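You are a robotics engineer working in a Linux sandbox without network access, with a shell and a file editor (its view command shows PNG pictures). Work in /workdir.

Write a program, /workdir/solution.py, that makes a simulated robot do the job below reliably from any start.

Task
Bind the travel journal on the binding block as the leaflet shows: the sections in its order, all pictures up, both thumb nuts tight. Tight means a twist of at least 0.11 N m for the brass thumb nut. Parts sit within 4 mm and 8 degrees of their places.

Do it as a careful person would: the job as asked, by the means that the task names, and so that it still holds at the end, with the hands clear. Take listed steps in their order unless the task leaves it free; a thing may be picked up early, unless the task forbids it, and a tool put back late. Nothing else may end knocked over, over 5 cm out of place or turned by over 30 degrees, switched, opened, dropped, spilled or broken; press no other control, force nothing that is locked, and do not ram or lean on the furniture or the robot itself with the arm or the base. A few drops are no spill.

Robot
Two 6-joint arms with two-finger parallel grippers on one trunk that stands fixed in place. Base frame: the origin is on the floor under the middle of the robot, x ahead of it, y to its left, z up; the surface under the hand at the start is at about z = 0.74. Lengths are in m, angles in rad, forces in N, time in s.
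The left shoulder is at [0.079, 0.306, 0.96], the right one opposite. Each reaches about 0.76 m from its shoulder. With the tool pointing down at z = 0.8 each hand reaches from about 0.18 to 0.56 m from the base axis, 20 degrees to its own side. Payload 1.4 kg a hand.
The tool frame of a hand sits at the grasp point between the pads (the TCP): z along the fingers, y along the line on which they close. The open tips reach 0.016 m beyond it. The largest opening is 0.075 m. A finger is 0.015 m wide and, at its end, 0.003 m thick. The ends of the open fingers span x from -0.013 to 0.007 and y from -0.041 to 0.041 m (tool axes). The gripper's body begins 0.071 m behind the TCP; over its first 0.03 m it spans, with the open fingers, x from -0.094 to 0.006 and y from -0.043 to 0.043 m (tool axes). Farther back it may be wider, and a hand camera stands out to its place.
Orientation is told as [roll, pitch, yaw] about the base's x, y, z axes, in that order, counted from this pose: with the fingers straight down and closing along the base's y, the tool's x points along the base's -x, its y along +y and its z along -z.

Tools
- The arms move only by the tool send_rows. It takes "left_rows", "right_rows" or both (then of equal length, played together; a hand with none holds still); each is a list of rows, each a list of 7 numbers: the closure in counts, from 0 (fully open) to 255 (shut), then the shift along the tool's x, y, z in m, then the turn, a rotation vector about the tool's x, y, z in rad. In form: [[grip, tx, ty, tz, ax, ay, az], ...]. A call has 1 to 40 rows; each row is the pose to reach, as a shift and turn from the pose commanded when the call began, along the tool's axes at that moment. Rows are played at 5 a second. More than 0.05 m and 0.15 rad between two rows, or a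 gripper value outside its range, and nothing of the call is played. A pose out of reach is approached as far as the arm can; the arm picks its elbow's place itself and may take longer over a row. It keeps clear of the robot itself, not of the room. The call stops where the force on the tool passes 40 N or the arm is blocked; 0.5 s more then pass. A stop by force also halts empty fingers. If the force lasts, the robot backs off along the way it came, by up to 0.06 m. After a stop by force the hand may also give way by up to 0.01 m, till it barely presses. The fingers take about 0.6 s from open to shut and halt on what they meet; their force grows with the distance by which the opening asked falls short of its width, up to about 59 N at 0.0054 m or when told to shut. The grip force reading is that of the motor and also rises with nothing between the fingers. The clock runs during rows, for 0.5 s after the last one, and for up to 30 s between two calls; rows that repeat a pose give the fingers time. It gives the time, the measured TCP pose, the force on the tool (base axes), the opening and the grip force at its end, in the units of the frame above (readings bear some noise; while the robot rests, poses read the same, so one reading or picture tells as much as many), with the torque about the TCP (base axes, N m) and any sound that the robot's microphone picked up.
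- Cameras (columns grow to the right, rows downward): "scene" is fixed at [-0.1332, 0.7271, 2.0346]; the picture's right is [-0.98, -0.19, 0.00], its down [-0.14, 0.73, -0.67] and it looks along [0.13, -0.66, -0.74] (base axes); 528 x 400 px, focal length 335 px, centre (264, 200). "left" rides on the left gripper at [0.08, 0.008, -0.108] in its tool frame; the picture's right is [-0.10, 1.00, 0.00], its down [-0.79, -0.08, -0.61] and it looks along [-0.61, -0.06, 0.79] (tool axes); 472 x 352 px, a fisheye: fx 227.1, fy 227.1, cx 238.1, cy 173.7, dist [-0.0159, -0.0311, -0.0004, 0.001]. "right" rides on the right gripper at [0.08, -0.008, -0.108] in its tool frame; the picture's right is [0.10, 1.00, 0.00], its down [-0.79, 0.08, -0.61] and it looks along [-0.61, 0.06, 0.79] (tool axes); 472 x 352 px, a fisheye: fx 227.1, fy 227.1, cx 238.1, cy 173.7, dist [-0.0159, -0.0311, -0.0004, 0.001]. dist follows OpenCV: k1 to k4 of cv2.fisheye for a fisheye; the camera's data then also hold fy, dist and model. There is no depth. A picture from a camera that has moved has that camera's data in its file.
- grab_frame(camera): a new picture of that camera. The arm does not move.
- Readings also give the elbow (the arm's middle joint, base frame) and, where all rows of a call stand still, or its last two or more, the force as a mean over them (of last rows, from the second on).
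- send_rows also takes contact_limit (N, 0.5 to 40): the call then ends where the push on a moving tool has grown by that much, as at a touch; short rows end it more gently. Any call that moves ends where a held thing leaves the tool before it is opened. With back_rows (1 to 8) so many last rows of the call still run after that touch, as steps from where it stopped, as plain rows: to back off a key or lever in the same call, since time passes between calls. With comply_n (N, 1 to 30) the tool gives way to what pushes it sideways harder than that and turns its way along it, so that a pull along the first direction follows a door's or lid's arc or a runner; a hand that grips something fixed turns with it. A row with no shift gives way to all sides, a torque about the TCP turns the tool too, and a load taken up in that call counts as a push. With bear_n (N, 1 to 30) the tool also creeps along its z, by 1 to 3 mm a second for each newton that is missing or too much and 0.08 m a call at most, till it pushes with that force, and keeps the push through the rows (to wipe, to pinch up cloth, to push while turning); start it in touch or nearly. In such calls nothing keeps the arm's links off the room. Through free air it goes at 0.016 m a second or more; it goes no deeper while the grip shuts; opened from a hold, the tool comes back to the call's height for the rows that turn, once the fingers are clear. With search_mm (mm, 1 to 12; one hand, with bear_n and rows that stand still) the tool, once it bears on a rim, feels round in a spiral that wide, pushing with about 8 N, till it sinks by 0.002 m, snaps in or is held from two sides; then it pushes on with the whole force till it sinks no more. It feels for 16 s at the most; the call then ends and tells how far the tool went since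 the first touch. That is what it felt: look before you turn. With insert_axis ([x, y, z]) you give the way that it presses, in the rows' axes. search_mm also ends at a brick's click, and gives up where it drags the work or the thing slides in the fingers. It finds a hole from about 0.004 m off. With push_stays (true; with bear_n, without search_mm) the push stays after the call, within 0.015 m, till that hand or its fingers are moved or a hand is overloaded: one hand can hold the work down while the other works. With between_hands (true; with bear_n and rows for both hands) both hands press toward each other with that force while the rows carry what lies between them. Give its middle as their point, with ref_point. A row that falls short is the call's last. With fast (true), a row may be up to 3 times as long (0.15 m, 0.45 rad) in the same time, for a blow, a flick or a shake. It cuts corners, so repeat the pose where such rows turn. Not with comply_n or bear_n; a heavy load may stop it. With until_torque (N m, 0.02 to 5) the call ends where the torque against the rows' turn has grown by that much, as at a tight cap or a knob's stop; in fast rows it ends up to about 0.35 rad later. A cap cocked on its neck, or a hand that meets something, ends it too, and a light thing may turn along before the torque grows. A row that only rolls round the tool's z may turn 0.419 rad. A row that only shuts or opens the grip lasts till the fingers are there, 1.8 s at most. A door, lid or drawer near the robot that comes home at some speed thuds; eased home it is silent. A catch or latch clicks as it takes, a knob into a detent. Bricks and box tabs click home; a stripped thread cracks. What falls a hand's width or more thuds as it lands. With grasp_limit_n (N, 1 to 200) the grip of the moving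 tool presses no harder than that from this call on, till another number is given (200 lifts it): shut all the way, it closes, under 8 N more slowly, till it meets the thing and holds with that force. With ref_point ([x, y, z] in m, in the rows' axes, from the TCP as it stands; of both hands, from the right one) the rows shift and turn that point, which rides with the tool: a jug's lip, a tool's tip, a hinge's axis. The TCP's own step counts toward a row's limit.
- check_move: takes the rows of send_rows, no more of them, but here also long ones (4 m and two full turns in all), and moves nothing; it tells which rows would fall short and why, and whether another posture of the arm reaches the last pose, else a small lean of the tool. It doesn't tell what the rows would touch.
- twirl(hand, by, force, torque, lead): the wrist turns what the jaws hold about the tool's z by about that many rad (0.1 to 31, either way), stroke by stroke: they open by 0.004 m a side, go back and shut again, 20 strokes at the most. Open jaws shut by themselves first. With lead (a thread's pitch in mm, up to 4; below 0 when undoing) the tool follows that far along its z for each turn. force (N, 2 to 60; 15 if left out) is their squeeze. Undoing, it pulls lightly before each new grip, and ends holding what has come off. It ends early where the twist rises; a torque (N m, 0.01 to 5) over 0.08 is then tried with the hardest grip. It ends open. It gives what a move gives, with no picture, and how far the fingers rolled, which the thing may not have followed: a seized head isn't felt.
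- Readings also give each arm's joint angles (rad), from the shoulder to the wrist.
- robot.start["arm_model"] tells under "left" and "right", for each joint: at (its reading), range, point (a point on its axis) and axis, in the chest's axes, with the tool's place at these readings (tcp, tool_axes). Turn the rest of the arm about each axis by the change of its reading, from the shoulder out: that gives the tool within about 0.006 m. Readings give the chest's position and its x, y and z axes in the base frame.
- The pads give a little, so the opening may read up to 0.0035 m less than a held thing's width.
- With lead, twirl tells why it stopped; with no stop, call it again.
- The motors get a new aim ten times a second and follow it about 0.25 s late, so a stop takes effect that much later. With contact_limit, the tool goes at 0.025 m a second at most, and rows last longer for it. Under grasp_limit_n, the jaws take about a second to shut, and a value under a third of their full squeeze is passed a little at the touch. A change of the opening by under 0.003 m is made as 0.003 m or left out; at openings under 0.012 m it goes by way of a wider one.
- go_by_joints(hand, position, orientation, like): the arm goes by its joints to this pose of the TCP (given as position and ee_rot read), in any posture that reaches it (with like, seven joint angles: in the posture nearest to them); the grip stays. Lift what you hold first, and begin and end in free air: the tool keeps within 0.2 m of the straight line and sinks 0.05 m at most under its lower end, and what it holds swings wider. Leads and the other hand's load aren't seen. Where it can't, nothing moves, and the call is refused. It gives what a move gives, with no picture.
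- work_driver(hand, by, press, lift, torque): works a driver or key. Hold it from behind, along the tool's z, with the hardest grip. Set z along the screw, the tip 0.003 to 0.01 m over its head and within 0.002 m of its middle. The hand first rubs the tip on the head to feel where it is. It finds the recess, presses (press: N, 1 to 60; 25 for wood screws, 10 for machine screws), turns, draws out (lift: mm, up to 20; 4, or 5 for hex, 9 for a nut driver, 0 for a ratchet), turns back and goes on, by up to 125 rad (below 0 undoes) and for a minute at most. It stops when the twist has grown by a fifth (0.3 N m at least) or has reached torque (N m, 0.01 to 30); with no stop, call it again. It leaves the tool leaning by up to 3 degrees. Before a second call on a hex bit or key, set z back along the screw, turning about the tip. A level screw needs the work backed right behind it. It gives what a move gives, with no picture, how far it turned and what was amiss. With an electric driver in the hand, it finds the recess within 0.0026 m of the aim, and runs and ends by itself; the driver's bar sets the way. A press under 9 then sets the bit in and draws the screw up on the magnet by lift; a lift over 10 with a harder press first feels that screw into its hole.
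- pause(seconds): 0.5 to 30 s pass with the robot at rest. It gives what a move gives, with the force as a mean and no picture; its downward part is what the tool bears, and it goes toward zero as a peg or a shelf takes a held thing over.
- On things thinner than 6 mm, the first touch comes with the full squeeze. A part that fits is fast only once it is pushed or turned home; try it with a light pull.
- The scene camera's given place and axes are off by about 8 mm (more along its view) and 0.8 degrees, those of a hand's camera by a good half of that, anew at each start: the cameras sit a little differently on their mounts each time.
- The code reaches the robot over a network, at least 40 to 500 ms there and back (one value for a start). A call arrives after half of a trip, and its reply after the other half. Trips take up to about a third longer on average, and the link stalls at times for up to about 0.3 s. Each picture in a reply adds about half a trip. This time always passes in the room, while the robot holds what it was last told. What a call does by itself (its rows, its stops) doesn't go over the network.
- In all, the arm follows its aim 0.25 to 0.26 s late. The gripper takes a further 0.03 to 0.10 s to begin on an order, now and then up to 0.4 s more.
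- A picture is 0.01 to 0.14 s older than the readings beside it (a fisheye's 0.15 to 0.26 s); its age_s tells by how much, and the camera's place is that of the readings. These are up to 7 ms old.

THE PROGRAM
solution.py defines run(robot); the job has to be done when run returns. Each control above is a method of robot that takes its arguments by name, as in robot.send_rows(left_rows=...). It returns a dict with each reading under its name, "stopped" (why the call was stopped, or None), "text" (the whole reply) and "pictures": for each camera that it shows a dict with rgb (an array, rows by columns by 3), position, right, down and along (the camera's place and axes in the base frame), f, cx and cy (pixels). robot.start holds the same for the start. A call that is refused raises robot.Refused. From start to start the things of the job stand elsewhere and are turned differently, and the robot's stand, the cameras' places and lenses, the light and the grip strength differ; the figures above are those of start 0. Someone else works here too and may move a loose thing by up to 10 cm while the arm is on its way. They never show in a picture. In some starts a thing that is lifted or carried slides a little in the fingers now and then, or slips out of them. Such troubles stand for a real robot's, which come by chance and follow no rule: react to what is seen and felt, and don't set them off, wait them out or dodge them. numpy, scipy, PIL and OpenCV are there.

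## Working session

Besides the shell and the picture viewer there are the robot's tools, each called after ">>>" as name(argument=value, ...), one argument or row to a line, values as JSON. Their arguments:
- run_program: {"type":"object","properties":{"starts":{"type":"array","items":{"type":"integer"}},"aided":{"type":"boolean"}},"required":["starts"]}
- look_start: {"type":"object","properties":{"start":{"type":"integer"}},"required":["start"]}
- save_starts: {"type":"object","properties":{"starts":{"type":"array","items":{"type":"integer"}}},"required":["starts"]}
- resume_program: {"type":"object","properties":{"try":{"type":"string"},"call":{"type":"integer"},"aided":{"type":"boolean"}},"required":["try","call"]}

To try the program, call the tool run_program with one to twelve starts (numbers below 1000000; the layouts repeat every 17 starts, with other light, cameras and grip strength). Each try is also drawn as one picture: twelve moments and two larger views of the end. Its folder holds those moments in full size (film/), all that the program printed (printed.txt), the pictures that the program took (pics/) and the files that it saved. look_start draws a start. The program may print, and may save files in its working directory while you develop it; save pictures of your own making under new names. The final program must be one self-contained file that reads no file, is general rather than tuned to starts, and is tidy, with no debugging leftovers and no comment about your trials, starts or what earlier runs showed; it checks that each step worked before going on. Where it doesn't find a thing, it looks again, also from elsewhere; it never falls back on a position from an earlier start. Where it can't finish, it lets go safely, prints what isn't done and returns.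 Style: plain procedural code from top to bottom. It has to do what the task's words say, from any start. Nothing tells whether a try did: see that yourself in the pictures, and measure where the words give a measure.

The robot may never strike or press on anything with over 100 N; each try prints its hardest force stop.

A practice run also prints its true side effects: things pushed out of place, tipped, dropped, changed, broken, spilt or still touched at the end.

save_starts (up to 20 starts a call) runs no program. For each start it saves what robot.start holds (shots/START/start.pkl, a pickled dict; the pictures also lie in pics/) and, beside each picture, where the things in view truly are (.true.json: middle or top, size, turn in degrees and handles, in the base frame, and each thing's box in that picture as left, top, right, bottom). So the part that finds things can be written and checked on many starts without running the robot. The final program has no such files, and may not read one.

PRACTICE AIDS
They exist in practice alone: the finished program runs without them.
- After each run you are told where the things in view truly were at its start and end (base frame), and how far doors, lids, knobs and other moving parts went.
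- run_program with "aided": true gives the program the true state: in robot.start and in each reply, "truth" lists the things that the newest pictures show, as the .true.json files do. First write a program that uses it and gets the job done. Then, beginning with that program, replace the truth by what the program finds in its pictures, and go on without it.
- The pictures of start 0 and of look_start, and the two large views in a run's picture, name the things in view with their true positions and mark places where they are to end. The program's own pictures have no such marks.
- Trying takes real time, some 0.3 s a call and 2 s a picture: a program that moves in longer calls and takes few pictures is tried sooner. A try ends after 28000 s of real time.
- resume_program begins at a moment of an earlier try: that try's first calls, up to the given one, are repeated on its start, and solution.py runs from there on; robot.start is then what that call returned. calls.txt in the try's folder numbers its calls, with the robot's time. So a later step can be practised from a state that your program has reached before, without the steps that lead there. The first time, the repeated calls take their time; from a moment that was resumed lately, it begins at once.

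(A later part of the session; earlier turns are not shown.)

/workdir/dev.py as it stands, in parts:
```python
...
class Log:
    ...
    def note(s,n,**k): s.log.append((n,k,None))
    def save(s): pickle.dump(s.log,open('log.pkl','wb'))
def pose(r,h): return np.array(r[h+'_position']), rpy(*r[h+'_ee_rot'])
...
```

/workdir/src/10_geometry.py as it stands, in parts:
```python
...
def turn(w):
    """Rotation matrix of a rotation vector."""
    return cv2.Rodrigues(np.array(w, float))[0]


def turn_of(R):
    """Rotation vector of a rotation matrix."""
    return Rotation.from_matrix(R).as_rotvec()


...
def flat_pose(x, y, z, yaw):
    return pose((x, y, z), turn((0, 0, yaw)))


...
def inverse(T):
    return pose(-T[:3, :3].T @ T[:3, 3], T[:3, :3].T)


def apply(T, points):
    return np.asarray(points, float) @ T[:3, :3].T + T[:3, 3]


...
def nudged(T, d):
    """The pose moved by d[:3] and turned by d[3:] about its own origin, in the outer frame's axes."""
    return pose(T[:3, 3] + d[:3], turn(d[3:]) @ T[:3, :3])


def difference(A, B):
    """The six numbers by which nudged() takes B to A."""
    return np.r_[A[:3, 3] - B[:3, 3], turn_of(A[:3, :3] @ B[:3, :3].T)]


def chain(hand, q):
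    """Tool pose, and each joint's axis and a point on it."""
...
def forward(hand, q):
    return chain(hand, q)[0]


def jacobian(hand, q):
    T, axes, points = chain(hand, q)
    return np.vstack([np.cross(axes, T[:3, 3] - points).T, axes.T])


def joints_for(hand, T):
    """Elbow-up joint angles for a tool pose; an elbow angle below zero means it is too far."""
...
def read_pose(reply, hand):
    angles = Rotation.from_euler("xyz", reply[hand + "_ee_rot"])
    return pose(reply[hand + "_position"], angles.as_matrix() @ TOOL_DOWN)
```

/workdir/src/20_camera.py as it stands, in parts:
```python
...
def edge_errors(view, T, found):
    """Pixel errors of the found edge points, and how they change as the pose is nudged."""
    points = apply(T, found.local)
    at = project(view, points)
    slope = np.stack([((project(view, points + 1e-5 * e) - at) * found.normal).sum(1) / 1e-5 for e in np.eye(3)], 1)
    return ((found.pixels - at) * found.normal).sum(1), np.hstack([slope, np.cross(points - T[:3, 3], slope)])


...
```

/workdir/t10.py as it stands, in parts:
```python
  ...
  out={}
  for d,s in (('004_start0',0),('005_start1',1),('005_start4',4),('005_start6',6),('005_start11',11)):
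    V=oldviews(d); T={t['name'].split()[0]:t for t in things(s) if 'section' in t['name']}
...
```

View /workdir/v/a.png

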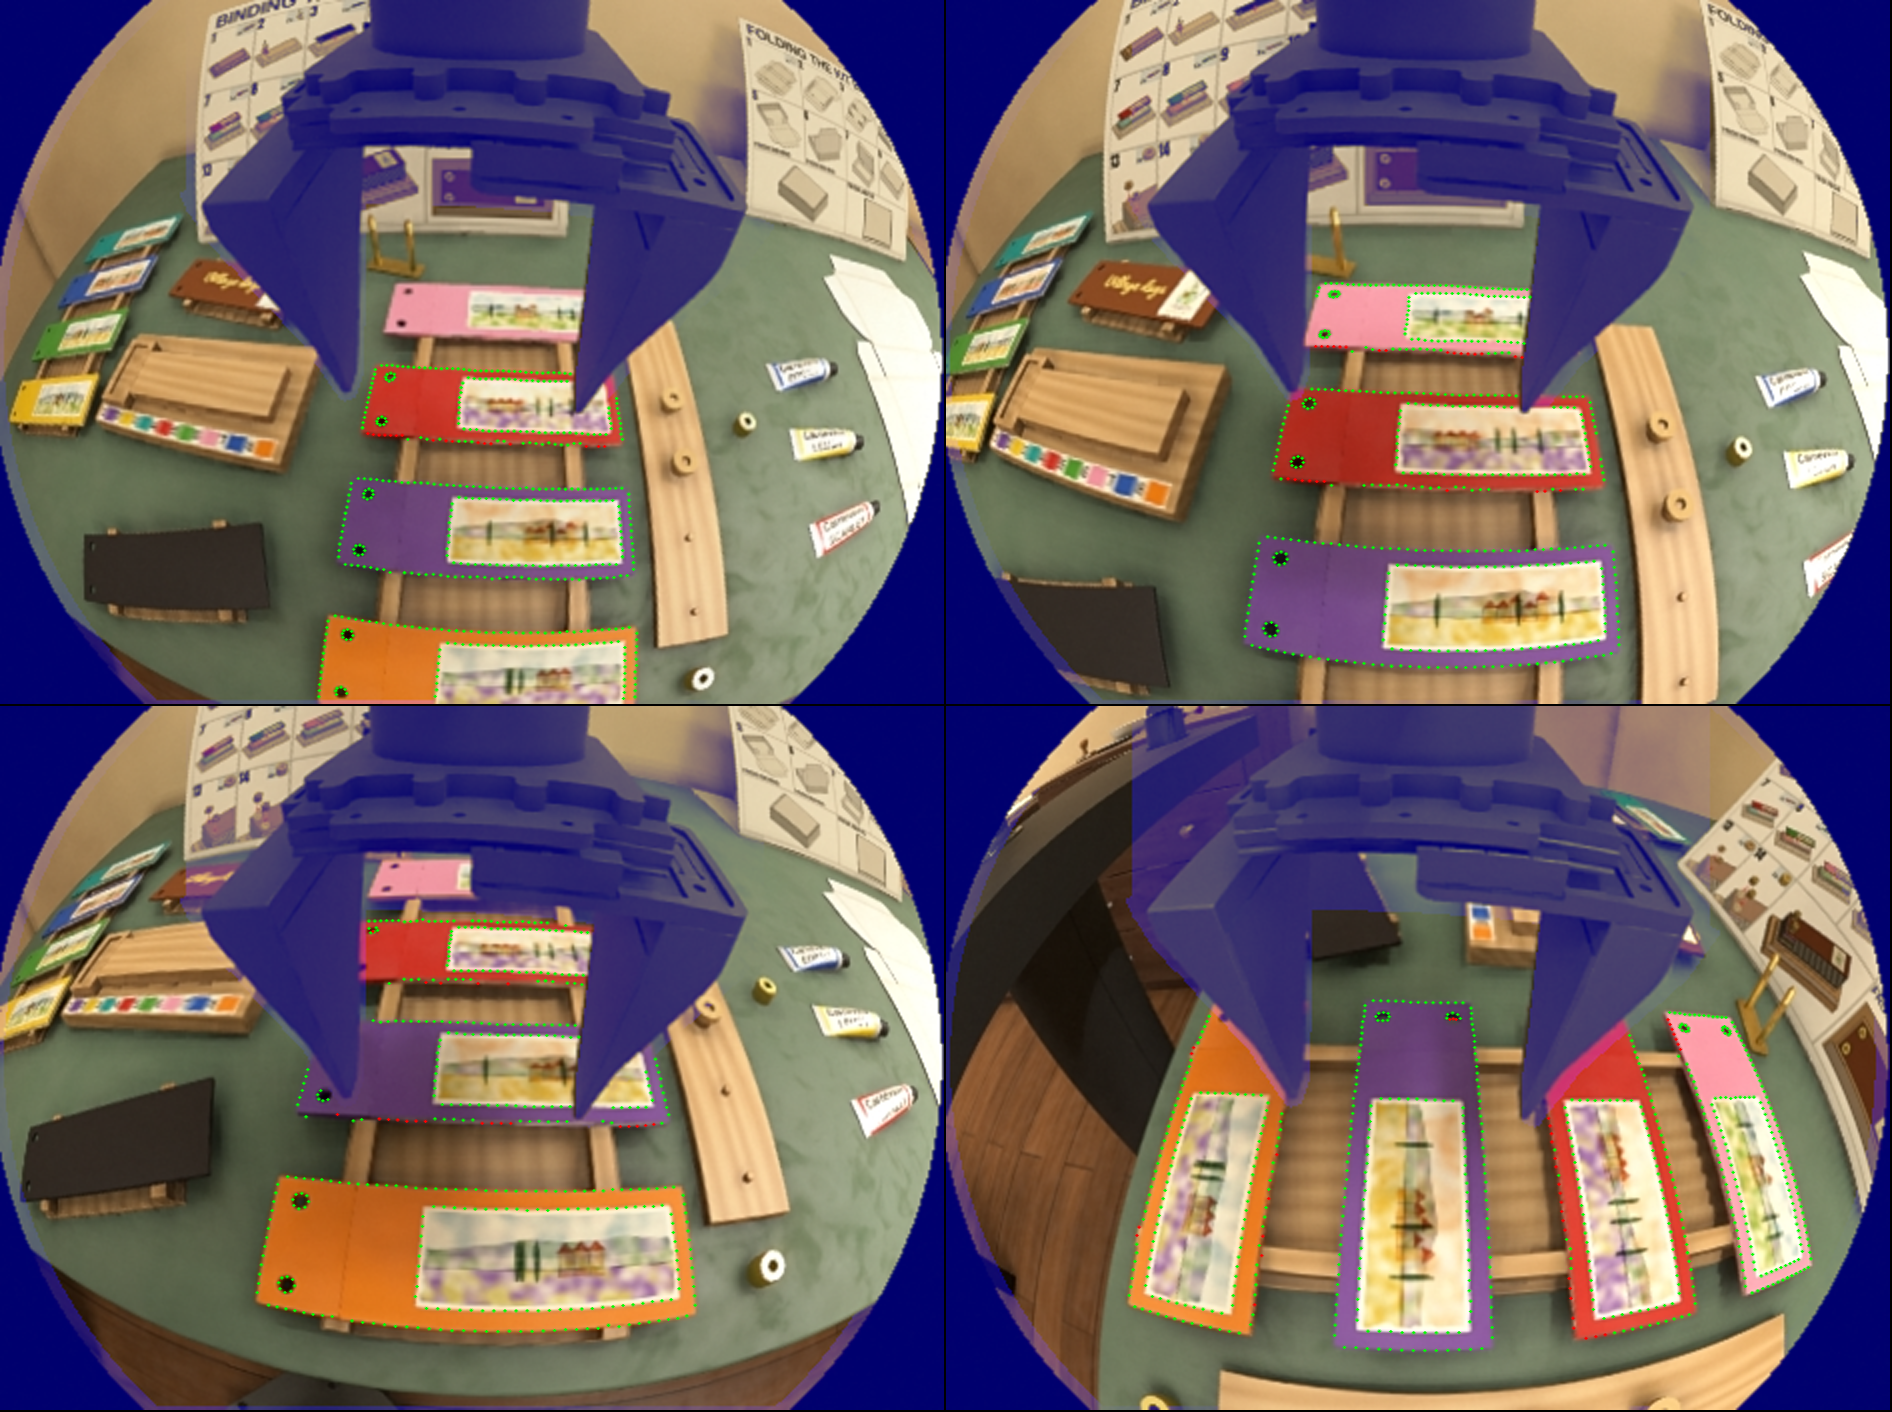

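```bash
cd /workdir; cat > t11.py <<'E'
from dv import *
from scipy.optimize import least_squares
data=pickle.load(open('obs.pkl','rb')); res={}
for d,(V,obs,T) in data.items():
    vs=sorted({o[0] for o in obs}); ns=sorted({o[1] for o in obs})
    cam={i:V[i].T.copy() for i in vs}; P={n:flat_pose(*T[n]['centre'][:2],0.7578,np.radians(T[n]['yaw'])) for n in ns}; P0=dict(P)
    for i in vs:
        o=max([o for o in obs if o[0]==i],key=lambda o:o[5].sum()); cam[i]=P[o[1]]@inverse(o[2])@V[i].T
    N=6*len(vs)+6*len(ns)
    for it in range(6):
        H=np.zeros((N,N)); g=np.zeros(N); rms=[]
        for i,n,Tf,info,found,good in obs:
            v=Record(lens=V[i].lens,T=cam[i]); e,J=edge_errors(v,P[n],found)
            lever=np.eye(6); lever[:3,3:]=-np.cross(np.eye(3),P[n][:3,3]-cam[i][:3,3]).T*-1
            # camera nudge (t,w about cam origin) moves the object by -(t + w x (p-c))
            r=P[n][:3,3]-cam[i][:3,3]; L=np.eye(6); L[:3,3:]=np.array([np.cross(a,r) for a in np.eye(3)]).T
            Jc=-J@L
            w=good/found.sigma**2/(1+(e/1.0)**2); rms.append(np.sqrt(np.mean(e[good]**2)))
            A=np.zeros((len(e),N)); a=vs.index(i)*6; b=6*len(vs)+6*ns.index(n); A[:,a:a+6]=Jc; A[:,b:b+6]=J
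            H+=A.T@(A*w[:,None]); g+=A.T@(w*e)
        for n in ns:
            b=6*len(vs)+6*ns.index(n); W=np.array([3e-4,3e-4,1e-5,1e-5,1e-5,5e-3])**-2.
            H[b:b+6,b:b+6]+=np.diag(W); g[b:b+6]-=W*difference(P[n],P0[n])
        s=np.linalg.solve(H+1e-3*np.eye(N),g)
        for k,i in enumerate(vs): cam[i]=nudged(cam[i],s[6*k:6*k+6])
        for k,n in enumerate(ns): P[n]=nudged(P[n],s[6*len(vs)+6*k:][:6])
    C=np.linalg.inv(H)
    print(d,'rms px',np.mean(rms).round(2),np.max(rms).round(2))
    rows=[]
    for k,i in enumerate(vs):
        v=V[i]; tool=cam[i]@inverse(v.mount); qt=joints_for(v.hand,tool)
        rows.append(Record(hand=v.hand,q=v.q,qc=v.qc,cam=cam[i],mount=v.mount,C=C[6*k:6*k+6,6*k:6*k+6],i=i,qt=qt))
        if d in('004_start0','005_start6','005_start1'): print(i,v.hand[0],v.q.round(2),'dq',((qt-v.q)*1e3).round(0),'lag',((v.q-v.qc)*1e3).round(0),'dT',(difference(tool,v.tool)*1e3).round(0))
    res[d]=rows
pickle.dump(res,open('camtrue.pkl','wb'))
E
python3 t11.py
```

```text
004_start0 rms px 0.28 0.45
0 r [0.12 0.67 1.24 1.23 1.57 0.1 ] dq [-12. -41.  48. -28. -14.  36.] lag [  3. -11.  13.  -5.  -4. -13.] dT [ -3.  -1.   4.  17. -19. -48.]
1 r [0.11 0.94 0.95 1.24 1.57 0.1 ] dq [-10. -45.  65. -37. -13.  41.] lag [  4. -13.   7.  -1.  -4.  -1.] dT [ -3.  -1.   4.  15. -16. -51.]
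2 r [0.12 0.61 1.71 0.84 1.57 0.12] dq [-16. -36.  40. -20. -12.  38.] lag [ -6.  27. -11.  10.  -3.  -8.] dT [ -4.  -2.   4.  13. -14. -55.]
3 r [ 0.21  0.61  1.7   0.85  1.57 -1.34] dq [-23. -31.  32. -30. -13.  37.] lag [-6. 18. -9.  7. -4. 13.] dT [ -1.  -7.   3.  18. -25. -60.]
4 r [ 0.18  0.91  1.12  1.1   1.57 -1.38] dq [-15. -43.  60. -52. -15.  39.] lag [  6. -19.   9.  -5.  -2.  12.] dT [ -1.  -5.   4.  22. -31. -54.]
5 r [0.08 1.15 0.66 1.32 1.57 0.07] dq [-11. -63. 105. -59. -15.  38.] lag [  5. -21.   8.  -6.  -2.  -9.] dT [ -3.  -1.   4.  17. -15. -48.]
6 r [-0.    0.93  1.16  1.09  1.57  1.55] dq [ -3. -26.  34. -21. -20.  46.] lag [  4.  35. -17.  14.  -2. -10.] dT [  1.   2.   4.  19. -13. -50.]
7 r [-0.01  0.58  1.75  0.83  1.57  1.56] dq [ -2. -24.  20. -11. -18.  49.] lag [  5.  25. -10.  11.  -3.  -3.] dT [  1.   2.   5.  17. -14. -51.]
8 r [-0.01  0.29  2.18  0.69  1.57  1.56] dq [ -2. -29.  17.  -5. -17.  51.] lag [  5.  22. -14.  13.  -3.   2.] dT [  1.   2.   5.  16. -17. -53.]
9 r [-0.01  0.17  2.09  0.91  1.57  1.56] dq [ -2. -26.  13.  -8. -18.  50.] lag [ 4. 18. 10. -7. -3.  0.] dT [  2.   2.   5.  17. -20. -52.]
10 r [0.18 0.21 2.14 0.38 1.63 1.72] dq [ -4. -34.  24.  -7. -18.  48.] lag [ -0. -14. -13.  17.  -7.  -7.] dT [ -2.   1.   7.  38. -13. -41.]
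11 r [-0.17  0.56  1.7   0.94  1.19  1.39] dq [-15. -22.  15.  -8. -18.  38.] lag [  1. -18.  15.  -8.  14.   9.] dT [  2.  -3.   6.  16.  -3. -51.]
12 r [0.17 0.52 1.64 1.05 1.95 1.74] dq [ -0. -23.  23. -19. -22.  56.] lag [ -1.  -4.  12.  -9. -13.  -7.] dT [  1.   4.   2.  25. -35. -54.]
13 r [0.03 0.59 1.53 1.01 1.58 0.83] dq [ -4. -36.  36. -19. -11.  50.] lag [  5. -19.  14.  -9.  11.  13.] dT [ -2.   2.   5.  12. -19. -54.]
14 r [0.07 0.94 0.92 0.89 1.61 0.08] dq [-15. -37.  51. -18. -14.  48.] lag [ -3. -27.  22.   8.  13.  11.] dT [ -5.  -4.   4.  32.  -3. -54.]
15 r [0.47 0.92 0.97 1.25 1.57 0.06] dq [-14.  -7. -10.  21. -22.  37.] lag [ 1. -4. 10. -5.  4. -8.] dT [ -1.  -1.   6.  18.  14. -51.]
18 r [-0.18  1.04  0.8   1.29  1.57 -0.17] dq [-17. -57.  91. -60. -14.  41.] lag [ -2. -21.   9.  -1.  -4.   7.] dT [ -3.  -3.   3.  10. -28. -57.]
19 r [-0.18  1.03  1.01  1.09  1.57 -0.18] dq [-16. -43.  65. -41. -13.  40.] lag [  1. -14. -13.  15.  -4.   8.] dT [ -4.  -3.   4.  10. -21. -56.]
20 r [-0.31  0.96  1.25  0.68  1.49 -0.29] dq [-12. -35.  68. -59. -16.  45.] lag [ -1.  28. -12.  15.  11.   8.] dT [ -3.  -0.   1.  19. -30. -51.]
22 r [-0.2   0.73  1.68  0.18  1.45 -0.18] dq [-16. -27.  49. -42. -24.  39.] lag [  0.  31. -19.  19.  -9. -11.] dT [ -5.  -1.   2.  37. -22. -35.]
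23 r [ 0.19  1.06  0.8   0.77  1.56 -0.02] dq [ -8. -57.  96. -49. -12.  48.] lag [  2. -18.   4.  -6.  -7.  -8.] dT [ -6.  -2.   4.  35.  -3. -44.]
24 r [0.21 1.05 1.   0.4  1.57 0.  ] dq [-12. -56. 103. -57. -10.  46.] lag [ -2.   3. -13.  14.  -9.  -9.] dT [ -8.  -5.   2.  39.  -2. -40.]
25 l [-0.23  0.7   1.18  1.25  1.57 -0.22] dq [ -9. -39.  60. -57.  -3.  25.] lag [  1. -18.  13.  -3.   0.  10.] dT [ -1.  -2.  -0.  -4. -35. -33.]
26 l [-0.44  0.96  0.94  0.95  1.54 -0.15] dq [-11. -54. 109. -91.  -8.  26.] lag [ -0. -20.  10.  16.   8. -14.] dT [ -3.  -2.  -1.  -2. -38. -33.]
27 l [-0.44  1.05  0.91  0.79  1.58  0.04] dq [  -6.  -61.  125. -101.   -7.   31.] lag [  3. -26.  25.   7. -11. -11.] dT [ -3.   0.   0.   1. -42. -32.]
005_start1 rms px 0.31 0.55
3 r [0.24 0.65 1.28 1.21 1.57 0.24] dq [-15. -18.  27. -23. -17.  -1.] lag [ -3. -21.  25.   2.   4.  -8.] dT [  0.  -3.   0.  20. -10. -14.]
4 r [0.25 0.63 1.59 0.65 1.63 0.24] dq [-11. -18.  31. -25. -16.   6.] lag [ -6.  25.  -9.  15. -13.   0.] dT [ -2.  -2.   0.  19.  -8. -13.]
5 r [ 0.38  0.63  1.65  0.86  1.56 -1.17] dq [-14. -16.  28. -27. -18.   8.] lag [ -4.  23.  -3. -18.  -8.  11.] dT [ -1.  -3.  -1.  22.  -8. -21.]
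6 r [ 0.33  0.68  1.52  0.93  1.57 -0.39] dq [ -9. -23.  35. -32. -19.   3.] lag [  6. -23.  18. -12.  -5. -13.] dT [ -1.  -0.   0.  25. -13. -11.]
7 r [0.19 0.68 1.58 0.92 1.57 0.88] dq [ -2. -16.  24. -21.  -8.  11.] lag [  4.  30. -13.  13.  -4. -14.] dT [ -1.   1.   1.  11. -11. -14.]
8 r [0.17 0.55 1.77 0.84 1.56 1.72] dq [  0. -11.  15. -13.  -3.  13.] lag [  4.  29. -17.  15.  -6. -13.] dT [ -0.   1.   1.   4.  -8. -12.]
9 r [0.21 0.26 2.2  0.7  1.56 1.78] dq [ -5. -10.   8.  -6.  -3.  13.] lag [ -6.  22. -13.  13.  -7. -10.] dT [  1.  -1.   1.   4.  -7. -19.]
10 r [0.2  0.24 2.21 0.32 1.64 1.76] dq [ -0. -14.  13.  -6.  -6.  13.] lag [  3.  14. -12.  17. -11.   8.] dT [ -2.   1.   2.  12.  -5. -10.]
11 r [0.15 0.84 1.22 1.45 1.53 1.71] dq [ -2. -14.  23. -29.  -4.  13.] lag [  3. -26.  28. -23.  12.  11.] dT [  2.   0.  -1.   2. -20. -16.]
12 r [0.28 0.87 1.08 1.31 1.94 1.87] dq [ -6. -13.  23. -18.  -8.  15.] lag [ -1. -23.  16.   9. -12. -10.] dT [  0.  -1.   0.  10. -12. -20.]
13 r [0.55 0.77 1.19 1.19 1.58 1.06] dq [ -8. -54.  81. -62.  -3.  10.] lag [ 0. 10.  9. -6. 13. 13.] dT [ -1.  -3.   2.  21. -28. -17.]
14 r [ 0.02  0.52  1.61  1.04  1.58 -0.47] dq [ -9. -21.  35. -34. -18.   8.] lag [ 0. 21. -8. 10. 10. 12.] dT [ -1.   0.  -2.  18. -20. -18.]
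18 l [-0.14  0.6   1.37  1.18  1.56 -0.13] dq [  4.  45. -71.  70.  -0.  -5.] lag [  4. -15.  20.   7.  -7.   9.] dT [ 0.  1.  2.  7. 44.  9.]
19 l [-0.14  0.59  1.67  0.62  1.53 -0.13] dq [  8.  34. -49.  62.   7.  -2.] lag [  3.  32. -11.  14.   7.   6.] dT [-2.  2. -2. -0. 47.  8.]
20 l [-0.05  0.52  1.83  0.8   1.56 -1.61] dq [ -4.  33. -45.  49.  -1.  -6.] lag [ -5.  23. -11.  -5. -12.   6.] dT [ 0. -1. -2.  3. 36.  2.]
21 l [-0.07  0.59  1.67  0.87  1.56 -0.79] dq [  4.  33. -53.  58.   0.  -7.] lag [  6. -23.  16. -10.  -6. -11.] dT [ 1.  1.  1.  2. 38. 12.]
22 l [-0.22  0.64  1.6   0.91  1.57  0.47] dq [ 13.  36. -55.  62.   6.   1.] lag [  2.   0. -10.   7.  -4. -13.] dT [-1.  4.  0.  3. 44. 11.]
23 l [-0.27  0.57  1.75  0.84  1.57  1.28] dq [ 15.  37. -52.  61.   4.   3.] lag [  6.  27. -14.  10.  -4.  -9.] dT [-0.  5. -1.  8. 46. 12.]
24 l [-0.36  0.28  2.17  0.71  1.57  1.22] dq [ 22.  37. -44.  55.   5.  14.] lag [ 8. 19. -8.  8. -3. 10.] dT [ 1.  6. -0. 11. 47.  9.]
25 l [-0.34  0.26  2.18  0.34  1.45  1.25] dq [ 13.  32. -37.  51.  13.  10.] lag [ -8.  11. -13.  14.   8. -12.] dT [-0.  3. -5.  7. 47. -1.]
26 l [-0.24  0.86  1.19  1.46  1.65  1.34] dq [  7.  49. -84.  73.   0.  -0.] lag [ -5. -21.  19. -17.  -9. -14.] dT [ 2.  2.  3.  9. 36.  7.]
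27 l [-0.08  0.77  1.32  1.05  1.96  1.47] dq [  4.  47. -72.  75.   5.   1.] lag [ -1.  30. -12.  12. -13.  -8.] dT [-2.  1. -2. -1. 50.  4.]
28 l [-0.45  0.65  1.39  1.1   1.58 -0.95] dq [ 12.  36. -49.  52.  -4.   3.] lag [  5.   6.  12. -10.   7.  13.] dT [ 2.  5. -2. 20. 34.  8.]
29 l [0.1  0.51 1.62 1.03 1.57 0.59] dq [  2.  39. -55.  60.  10.  -7.] lag [  0.  25. -12.   7.  -5. -13.] dT [ -0.  -1.   0. -15.  42.  10.]
005_start4 rms px 0.29 0.4
005_start6 rms px 0.27 0.52
3 r [0.34 0.71 1.19 1.25 1.57 0.33] dq [-15.  39. -62.  65.   9.  44.] lag [ -3. -11.  11.   5.   2. -12.] dT [  1.  -6.   1. -24.  36. -58.]
4 r [0.34 0.69 1.51 0.7  1.66 0.34] dq [-13.  31. -45.  61.   5.  47.] lag [ -7.  36. -25.  25. -14.  -0.] dT [ -2.  -5.  -3.  -9.  43. -60.]
5 r [ 0.48  0.69  1.55  0.91  1.57 -1.07] dq [-16.  29. -41.  53.  17.  46.] lag [ -6.  21.  -9. -12.  -4.  14.] dT [ -1. -10.  -0. -35.  28. -62.]
6 r [ 0.43  0.74  1.41  0.98  1.57 -0.29] dq [-10.  25. -42.  53.  12.  44.] lag [  7. -15.   6.  -3.  -3.  -8.] dT [ -1.  -5.   1. -26.  29. -54.]
7 r [0.3  0.71 1.52 0.94 1.57 0.98] dq [ -4.  35. -52.  62.  14.  53.] lag [  5.  29. -14.  10.  -4. -15.] dT [  1.  -2.  -1. -29.  37. -56.]
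8 r [0.29 0.58 1.74 0.85 1.57 1.84] dq [ -4.  33. -46.  56.  17.  52.] lag [  3.  24.  -6.  10.  -5. -12.] dT [  2.  -5.  -3. -31.  36. -55.]
9 r [0.36 0.3  2.15 0.72 1.57 1.93] dq [-15.  30. -34.  45.  17.  45.] lag [ -6.  23. -19.  19.  -4. -10.] dT [  4.  -8.  -3. -32.  32. -60.]
10 r [0.35 0.27 2.16 0.35 1.69 1.9 ] dq [ -7.  29. -31.  45.   8.  48.] lag [  9.  13. -17.  22.  -7.  14.] dT [  2.  -5.  -5.  -5.  38. -55.]
11 r [0.25 0.87 1.16 1.48 1.49 1.81] dq [ -2.  43. -76.  66.  20.  56.] lag [  8. -24.  20. -14.  13.  13.] dT [  4.  -4.  -0. -48.  27. -46.]
12 r [0.37 0.95 0.93 1.41 1.93 1.96] dq [ -9.  49. -85.  69.  17.  50.] lag [ -4. -26.  17.   4. -14.  -9.] dT [  4.  -7.  -0. -27.   4. -52.]
13 r [0.62 0.87 0.98 1.28 1.58 1.14] dq [-16.  38. -65.  67.  17.  45.] lag [-3. -4. -2. -0. 10. 10.] dT [  5.  -8.  -1. -37.  22. -60.]
14 r [ 0.14  0.53  1.6   1.04  1.58 -0.35] dq [ -2.  33. -42.  51.  14.  56.] lag [ 4. 23. -7. 11.  8. 15.] dT [ -2.  -1.   0. -22.  38. -57.]
18 l [-0.05  0.52  1.5   1.13  1.56 -0.04] dq [-12.  15. -26.  31. -21.  25.] lag [  5. -10.  13.   4.  -9.   7.] dT [ -1.   1.   2.  22.  19. -37.]
19 l [-0.05  0.52  1.78  0.58  1.56 -0.04] dq [ -9.  11. -16.  27. -18.  28.] lag [  5.  33. -21.  22.   6.   8.] dT [ -2.   1.  -1.  26.  21. -31.]
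20 l [ 0.06  0.46  1.92  0.77  1.56 -1.49] dq [-19.   8. -12.  17. -18.  23.] lag [ -5.  25. -10.  -8.  -8.   8.] dT [ -2.  -4.  -1.  17.  14. -42.]
21 l [ 0.03  0.53  1.77  0.83  1.56 -0.69] dq [-13.   8. -17.  23. -18.  21.] lag [  4. -19.  14.  -8.  -9. -13.] dT [ -1.  -1.   1.  18.  15. -34.]
22 l [-0.12  0.57  1.73  0.85  1.57  0.56] dq [ -5.  14. -24.  30. -18.  32.] lag [  3.   9.  -9.   8.  -5. -11.] dT [  1.   2.   2.  20.  18. -37.]
23 l [-0.18  0.47  1.9   0.79  1.57  1.37] dq [ -4.  14. -21.  26. -19.  31.] lag [  4.  19.  -4.   5.  -5. -14.] dT [  2.   2.   1.  21.  16. -36.]
24 l [-0.24  0.19  2.29  0.68  1.57  1.33] dq [ -2.  14. -19.  24. -18.  35.] lag [  1.  24. -14.   8.  -5.   7.] dT [  2.   2.   1.  21.  15. -38.]
25 l [-0.23  0.17  2.3   0.3   1.5   1.36] dq [ -8.   9. -15.  25. -15.  33.] lag [ -5.  13. -17.  18.  12.  -7.] dT [  0.  -0.   0.  30.  16. -34.]
26 l [-0.16  0.76  1.37  1.39  1.63  1.42] dq [-11.  17. -30.  23. -19.  31.] lag [ -5. -21.  15. -12.  -6. -11.] dT [  4.  -1.   1.   8.   7. -47.]
27 l [0.01 0.71 1.43 1.04 1.95 1.57] dq [-11.  17. -25.  27. -21.  29.] lag [ -1.  28. -11.  13. -16.  -8.] dT [  1.  -1.  -1.  19.   8. -39.]
28 l [-0.38  0.55  1.59  1.03  1.58 -0.87] dq [ -6.  10. -12.  14. -20.  31.] lag [ 6. 23. 13. -7. 10. 16.] dT [ -1.   2.  -1.  22.   4. -38.]
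29 l [0.21 0.46 1.7  1.   1.57 0.7 ] dq [-13.  13. -20.  25. -11.  27.] lag [ -1.  12.   6.   3.  -5. -16.] dT [  1.  -1.   1.   7.  20. -40.]
005_start11 rms px 0.36 4.46
```

```bash
cd /workdir; cat > t12.py <<'E'
from dv import *
res=pickle.load(open('camtrue.pkl','rb'))
def feats(r,which):
    T,axes,pts=chain(r.hand,r.q); J=jacobian(r.hand,r.q); cols=[]; sig=[]; names=[]
    def add(c,s,n): cols.append(c); sig.append(s); names.append(n)
    R=T[:3,:3]; p=T[:3,3]
    if 'o' in which:
        for j in range(6): add(J[:,j],0.05,f'o{j+1}')
    if 'b' in which:
        for j in range(6): add(J[:,j]*np.clip((r.q-r.qc)[j]/[.005,.02,.012,.01,.008,.01][j],-1,1),0.005,f'b{j+1}')
    if 'l' in which:
        for j in range(6): add(J[:,j]*(r.q-r.qc)[j]/0.02,0.02,f'l{j+1}')
    if 'g' in which:
        com=apply(T,(0.0,0,-0.12))
        for j in range(1,6): add(J[:,j]*np.cross(com-pts[j],-UP)@axes[j] if 0 else J[:,j]*(np.cross(com-pts[j],-UP)@axes[j])/0.3,0.05,f'g{j+1}')
    if 's' in which:
        for j in range(6): add(J[:,j]*(r.q[j]-[0,.6,1.5,.9,1.57,0][j]),0.03,f's{j+1}')
    if 't' in which:
        for k in range(3): add(np.r_[R[:,k],0,0,0],0.005,f't{k}')
    if 'r' in which:
        for k in range(3): add(np.r_[0,0,0,R[:,k]],0.05,f'r{k}')
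    if 'B' in which:
        for k in range(3): add(np.r_[np.eye(3)[k],0,0,0],0.02,f'B{k}')
    if 'R' in which:
        for k in range(3): add(np.r_[0,0,0,np.eye(3)[k]],0.05,f'R{k}')
    return np.array(cols).T,np.array(sig),names
def run(which,show=False):
    tot=[]
    for d,rows in res.items():
        for h in HANDS:
            rs=[r for r in rows if r.hand==h and np.sqrt(np.diag(r.C))[:3].max()<0.0008]
            rs=[r for r in rs if np.abs(difference(r.cam@inverse(r.mount),forward(h,r.q))[:3]).max()<0.02]
            if len(rs)<8: continue
            A=[];y=[]
            for r in rs:
                F,sig,names=feats(r,which); A.append(F); y.append(difference(r.cam@inverse(r.mount),forward(h,r.q)))
            A=np.array(A); y=np.array(y); w=np.array([1/5e-4]*3+[1/2e-3]*3)
            def solve(idx):
                M=(A[idx]*w[None,:,None]).reshape(-1,len(sig)); return np.linalg.solve(M.T@M+np.diag(sig**-2.),M.T@(y[idx]*w).ravel())
            n=len(rs); th=solve(np.arange(n)); loo=np.array([y[i]-A[i]@solve(np.delete(np.arange(n),i)) for i in range(n)]); tot.append(loo)
            if show: print(d,h,n,' '.join(f'{a}={b*1e3:.0f}' for a,b in zip(names,th)),'\n    loo',np.sqrt((loo**2).mean(0))*1e3)
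    t=np.vstack(tot); print(which,'LOO rms',np.sqrt((t**2).mean(0))*1e3,'med',np.median(np.abs(t),0)*1.48e3)
if __name__=='__main__':
    for w in sys.argv[1:]: run(w.rstrip('!'),w.endswith('!'))
E
python3 t12.py o ob ol og ogb ogbt ogbtr ogbtrB ogbtrBR ogbs ogbst BR BRb ogbtB 'ogbt!'
```

```text
o LOO rms [2.15 2.39 1.54 4.57 6.49 4.03] med [1.78 2.69 1.47 4.95 7.44 4.44]
ob LOO rms [2.04 2.28 1.55 5.21 5.48 2.64] med [2.06 2.28 1.39 5.49 3.96 2.39]
ol LOO rms [2.03 2.27 1.56 5.16 5.24 2.53] med [1.99 2.4  1.4  5.62 4.05 2.17]
og LOO rms [1.98 2.43 1.07 5.18 6.47 4.21] med [1.65 2.87 1.05 5.44 6.32 4.5 ]
ogb LOO rms [1.95 2.25 1.19 5.64 5.52 2.58] med [2.05 2.33 0.99 5.53 4.21 2.23]
ogbt LOO rms [1.58 2.09 1.02 5.35 5.63 2.55] med [1.32 1.68 0.94 4.02 4.12 2.49]
ogbtr LOO rms [1.57 2.05 1.   5.5  5.38 2.47] med [1.28 1.65 0.9  3.6  3.98 2.27]
ogbtrB LOO rms [0.78 1.02 0.79 3.34 3.68 2.22] med [0.57 0.75 0.6  2.94 3.   1.49]
ogbtrBR LOO rms [0.83 1.05 0.89 3.08 3.96 2.14] med [0.64 0.66 0.79 2.4  3.52 1.66]
ogbs LOO rms [1.64 1.66 1.11 5.99 5.95 5.24] med [1.39 1.64 0.95 5.87 4.2  4.12]
ogbst LOO rms [1.55 1.49 0.97 5.32 5.53 4.98] med [1.17 1.26 0.93 4.13 3.92 4.22]
BR LOO rms [ 2.35  2.64  1.85 11.07  8.94  6.  ] med [2.49 2.59 1.8  8.28 7.54 6.1 ]
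BRb LOO rms [ 2.52  2.62  1.78 11.82  8.26  5.39] med [ 2.6   2.39  1.52 10.    7.33  3.84]
ogbtB LOO rms [0.86 1.05 0.79 3.86 4.52 2.34] med [0.61 0.74 0.68 2.65 3.18 1.84]
004_start0 right 19 o1=-12 o2=-28 o3=28 o4=-31 o5=-14 o6=42 b1=3 b2=1 b3=-1 b4=-0 b5=4 b6=2 g2=9 g3=2 g4=1 g5=-12 g6=3 t0=4 t1=-1 t2=-5 
    loo [1.75 1.05 0.84 3.76 5.98 2.63]
005_start1 left 12 o1=6 o2=68 o3=-64 o4=50 o5=2 o6=-1 b1=5 b2=2 b3=0 b4=2 b5=-2 b6=2 g2=-22 g3=19 g4=7 g5=22 g6=-16 t0=1 t1=-0 t2=-3 
    loo [1.32 2.63 1.09 4.82 4.64 1.71]
005_start1 right 12 o1=-9 o2=-22 o3=36 o4=-15 o5=-14 o6=7 b1=3 b2=0 b3=1 b4=2 b5=1 b6=1 g2=4 g3=-23 g4=54 g5=67 g6=13 t0=2 t1=-0 t2=1 
    loo [1.16 1.24 1.28 5.05 6.41 2.22]
005_start4 left 10 o1=1 o2=78 o3=-70 o4=41 o5=28 o6=62 b1=5 b2=2 b3=1 b4=4 b5=-0 b6=5 g2=-27 g3=31 g4=-21 g5=6 g6=59 t0=0 t1=0 t2=-5 
    loo [1.21 2.01 0.66 4.06 3.7  3.13]
005_start6 left 12 o1=-12 o2=28 o3=-23 o4=15 o5=-19 o6=27 b1=4 b2=1 b3=0 b4=3 b5=-1 b6=1 g2=-10 g3=9 g4=-2 g5=4 g6=6 t0=1 t1=0 t2=-3 
    loo [0.66 1.34 0.5  2.85 2.15 1.35]
005_start6 right 11 o1=-10 o2=64 o3=-63 o4=38 o5=16 o6=48 b1=4 b2=-0 b3=-4 b4=-0 b5=2 b6=1 g2=-22 g3=35 g4=-27 g5=6 g6=17 t0=0 t1=1 t2=-4 
    loo [1.19 1.8  0.67 4.68 4.6  2.88]
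005_start11 left 12 o1=24 o2=52 o3=-60 o4=45 o5=37 o6=-64 b1=5 b2=2 b3=-0 b4=2 b5=1 b6=4 g2=-22 g3=27 g4=6 g5=25 g6=59 t0=1 t1=-0 t2=1 
    loo [1.95 3.01 1.32 3.84 6.18 3.11]
005_start11 right 10 o1=-33 o2=23 o3=-56 o4=34 o5=-28 o6=16 b1=1 b2=1 b3=0 b4=1 b5=4 b6=4 g2=-1 g3=50 g4=-22 g5=2 g6=4 t0=1 t1=1 t2=-0 
    loo [ 2.61  3.14  1.42 11.27  8.88  2.88]
ogbt LOO rms [1.58 2.09 1.02 5.35 5.63 2.55] med [1.32 1.68 0.94 4.02 4.12 2.49]
```

```bash
cd /workdir; python3 t12.py 'obB!' ogbB ogbtrB 'obtrB!' obsB obtB obtBR olB ogltB
```

```text
004_start0 right 19 o1=-16 o2=4 o3=-17 o4=-5 o5=-16 o6=39 b1=5 b2=-0 b3=-4 b4=-1 b5=2 b6=1 B0=-9 B1=1 B2=2 
    loo [2.22 2.77 1.58 4.23 6.15 2.72]
005_start1 left 12 o1=-2 o2=0 o3=11 o4=31 o5=4 o6=-9 b1=3 b2=2 b3=2 b4=4 b5=0 b6=1 B0=11 B1=2 B2=1 
    loo [0.95 0.76 0.62 4.28 2.69 2.19]
005_start1 right 12 o1=-0 o2=-14 o3=14 o4=-15 o5=-11 o6=16 b1=4 b2=-0 b3=-0 b4=3 b5=1 b6=1 B0=-1 B1=-3 B2=-2 
    loo [0.97 1.69 1.34 7.24 7.63 2.43]
005_start4 left 10 o1=6 o2=-2 o3=-4 o4=43 o5=29 o6=67 b1=4 b2=3 b3=3 b4=5 b5=-0 b6=4 B0=8 B1=-0 B2=-3 
    loo [0.82 1.02 0.54 3.56 2.19 2.89]
005_start6 left 12 o1=-9 o2=-3 o3=18 o4=2 o5=-18 o6=30 b1=3 b2=2 b3=1 b4=4 b5=1 b6=0 B0=6 B1=-1 B2=3 
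    loo [1.   0.91 0.62 2.54 2.28 1.38]
005_start6 right 11 o1=4 o2=-2 o3=4 o4=37 o5=16 o6=62 b1=3 b2=0 b3=-3 b4=2 b5=2 b6=1 B0=10 B1=-2 B2=-1 
    loo [0.92 1.05 0.54 2.33 3.11 1.76]
005_start11 left 12 o1=10 o2=-6 o3=19 o4=22 o5=39 o6=-78 b1=3 b2=2 b3=0 b4=3 b5=2 b6=3 B0=12 B1=5 B2=1 
    loo [0.86 0.81 0.98 4.2  3.44 2.56]
005_start11 right 10 o1=4 o2=-11 o3=18 o4=28 o5=-27 o6=53 b1=1 b2=-1 b3=-0 b4=5 b5=-1 b6=4 B0=14 B1=-7 B2=-2 
    loo [1.41 2.01 0.89 5.81 6.14 2.99]
obB LOO rms [1.33 1.65 1.03 4.52 4.78 2.43] med [1.39 1.48 0.78 3.98 3.59 2.01]
ogbB LOO rms [1.35 1.48 0.92 4.32 4.77 2.33] med [1.37 1.53 0.69 3.32 3.83 1.93]
ogbtrB LOO rms [0.78 1.02 0.79 3.34 3.68 2.22] med [0.57 0.75 0.6  2.94 3.   1.49]
004_start0 right 19 o1=-4 o2=-1 o3=0 o4=-21 o5=-17 o6=25 b1=3 b2=0 b3=-2 b4=0 b5=2 b6=2 t0=4 t1=-0 t2=-5 r0=5 r1=3 r2=26 B0=-5 B1=-4 B2=-1 
    loo [0.66 0.75 0.63 3.04 4.29 2.34]
005_start1 left 12 o1=-3 o2=2 o3=7 o4=34 o5=2 o6=-5 b1=3 b2=2 b3=1 b4=4 b5=-0 b6=1 t0=1 t1=0 t2=-2 r0=1 r1=-3 r2=-5 B0=11 B1=1 B2=-0 
    loo [0.67 0.57 0.64 3.   3.31 1.79]
005_start1 right 12 o1=-1 o2=-12 o3=14 o4=-14 o5=-13 o6=8 b1=4 b2=-0 b3=0 b4=4 b5=1 b6=1 t0=1 t1=0 t2=-1 r0=-3 r1=-8 r2=7 B0=0 B1=-3 B2=-2 
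    loo [0.92 1.54 1.28 3.52 6.67 2.4 ]
005_start4 left 10 o1=7 o2=-3 o3=-1 o4=42 o5=28 o6=38 b1=4 b2=3 b3=2 b4=5 b5=-0 b6=4 t0=1 t1=2 t2=-2 r0=-0 r1=-1 r2=31 B0=9 B1=-1 B2=-5 
    loo [0.7  1.01 0.55 3.28 3.04 2.95]
005_start6 left 12 o1=-12 o2=-2 o3=14 o4=3 o5=-18 o6=16 b1=3 b2=1 b3=1 b4=4 b5=0 b6=0 t0=1 t1=1 t2=-1 r0=0 r1=-0 r2=12 B0=6 B1=-1 B2=2 
    loo [0.53 0.54 0.48 2.75 2.42 1.34]
005_start6 right 11 o1=3 o2=-2 o3=5 o4=37 o5=16 o6=34 b1=4 b2=1 b3=-1 b4=2 b5=2 b6=1 t0=1 t1=1 t2=-2 r0=-2 r1=0 r2=27 B0=10 B1=-2 B2=-3 
    loo [0.63 0.8  0.36 2.3  3.51 1.7 ]
005_start11 left 12 o1=10 o2=-5 o3=16 o4=24 o5=37 o6=-43 b1=3 b2=2 b3=0 b4=2 b5=1 b6=3 t0=0 t1=-2 t2=-2 r0=2 r1=-3 r2=-36 B0=12 B1=5 B2=-0 
    loo [0.84 0.78 1.   2.78 4.05 2.65]
005_start11 right 10 o1=5 o2=-10 o3=23 o4=23 o5=-26 o6=30 b1=0 b2=-0 b3=0 b4=5 b5=-2 b6=4 t0=1 t1=1 t2=-1 r0=-1 r1=2 r2=24 B0=14 B1=-8 B2=-2 
    loo [1.49 2.02 0.84 6.23 6.72 3.08]
obtrB LOO rms [0.83 1.07 0.77 3.46 4.47 2.33] med [0.64 0.68 0.59 3.6  3.88 1.72]
obsB LOO rms [1.12 1.5  0.92 5.12 4.72 3.  ] med [0.94 1.14 0.64 4.44 3.32 3.14]
obtB LOO rms [0.84 1.1  0.75 4.58 4.72 2.44] med [0.62 0.8  0.56 4.24 3.47 1.85]
obtBR LOO rms [0.82 1.14 0.84 4.84 4.86 2.34] med [0.62 0.7  0.74 4.71 3.   2.09]
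olB LOO rms [1.31 1.68 1.   4.52 4.65 2.38] med [1.11 1.48 0.78 4.3  3.44 2.15]
ogltB LOO rms [0.88 1.03 0.76 3.86 4.45 2.33] med [0.56 0.85 0.66 2.98 3.34 1.99]
```

```bash
cd /workdir
cat > solution.py <<'E'
import sys; sys.path.insert(0,'/workdir')
from dv import *
from dev import Log
def run(robot):
    robot=Log(robot)
    C={h:read_pose(robot.start,h) for h in HANDS}
    def send(goal,step=0.03,hold=1):
        n=1
        for h,T in goal.items():
            d=difference(T,C[h]); n=max(n,int(np.ceil(np.linalg.norm(d[:3])/step)),int(np.ceil(np.linalg.norm(d[3:])/0.12)))
        k={}
        for h,T in goal.items():
            D=inverse(C[h])@T; w=turn_of(D[:3,:3])
            rows=[[0,*(D[:3,3]*i/n),*(w*i/n)] for i in range(1,n+1)]; rows+=[rows[-1]]*hold
            k[h+'_rows']=[[float(x) for x in r] for r in rows]
        r=robot.send_rows(**k)
        for h,T in goal.items(): C[h]=T; robot.note('cmd',h=h,p=T[:3,3],R=T[:3,:3])
        if r['stopped']: print(r['stopped'])
        return r
    band=np.array([6,25,17,12,12,13])*1e-3
    for x,z,pic in ((0.40,0.83,True),(0.56,0.86,False),(0.28,0.85,False)):
        base={h:pose((x,0.27*SIDE[h],z),turn((0,0,-1.57*SIDE[h]))@TOOL_DOWN) for h in HANDS}
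        r=send(base); q0={h:joints_for(h,base[h]) for h in HANDS}
        sg=np.array([1,1,-1,1,1,1])
        seq=list(np.arange(0,2.01,0.25))+list(np.arange(1.75,-2.01,-0.25))+[0,1,1.5,2,2.1,2.2,2.3,2.4,2.5,0,-1.5,2,-2]
        if not pic: seq=[2,2.25,2.5,0.5,0,-0.5,-1,-1.25,-1.5,0.5,1,1.5,2,-2,2]
        for i,a in enumerate(seq):
            r=send({h:forward(h,q0[h]+a*band*sg) for h in HANDS},hold=0)
            if pic and i%2==0: robot.grab_frame(camera='right')
        r=robot.pause(seconds=2)
    print(r['text']); print(r.keys())
    robot.save()
E
```

```text
(no output)
```

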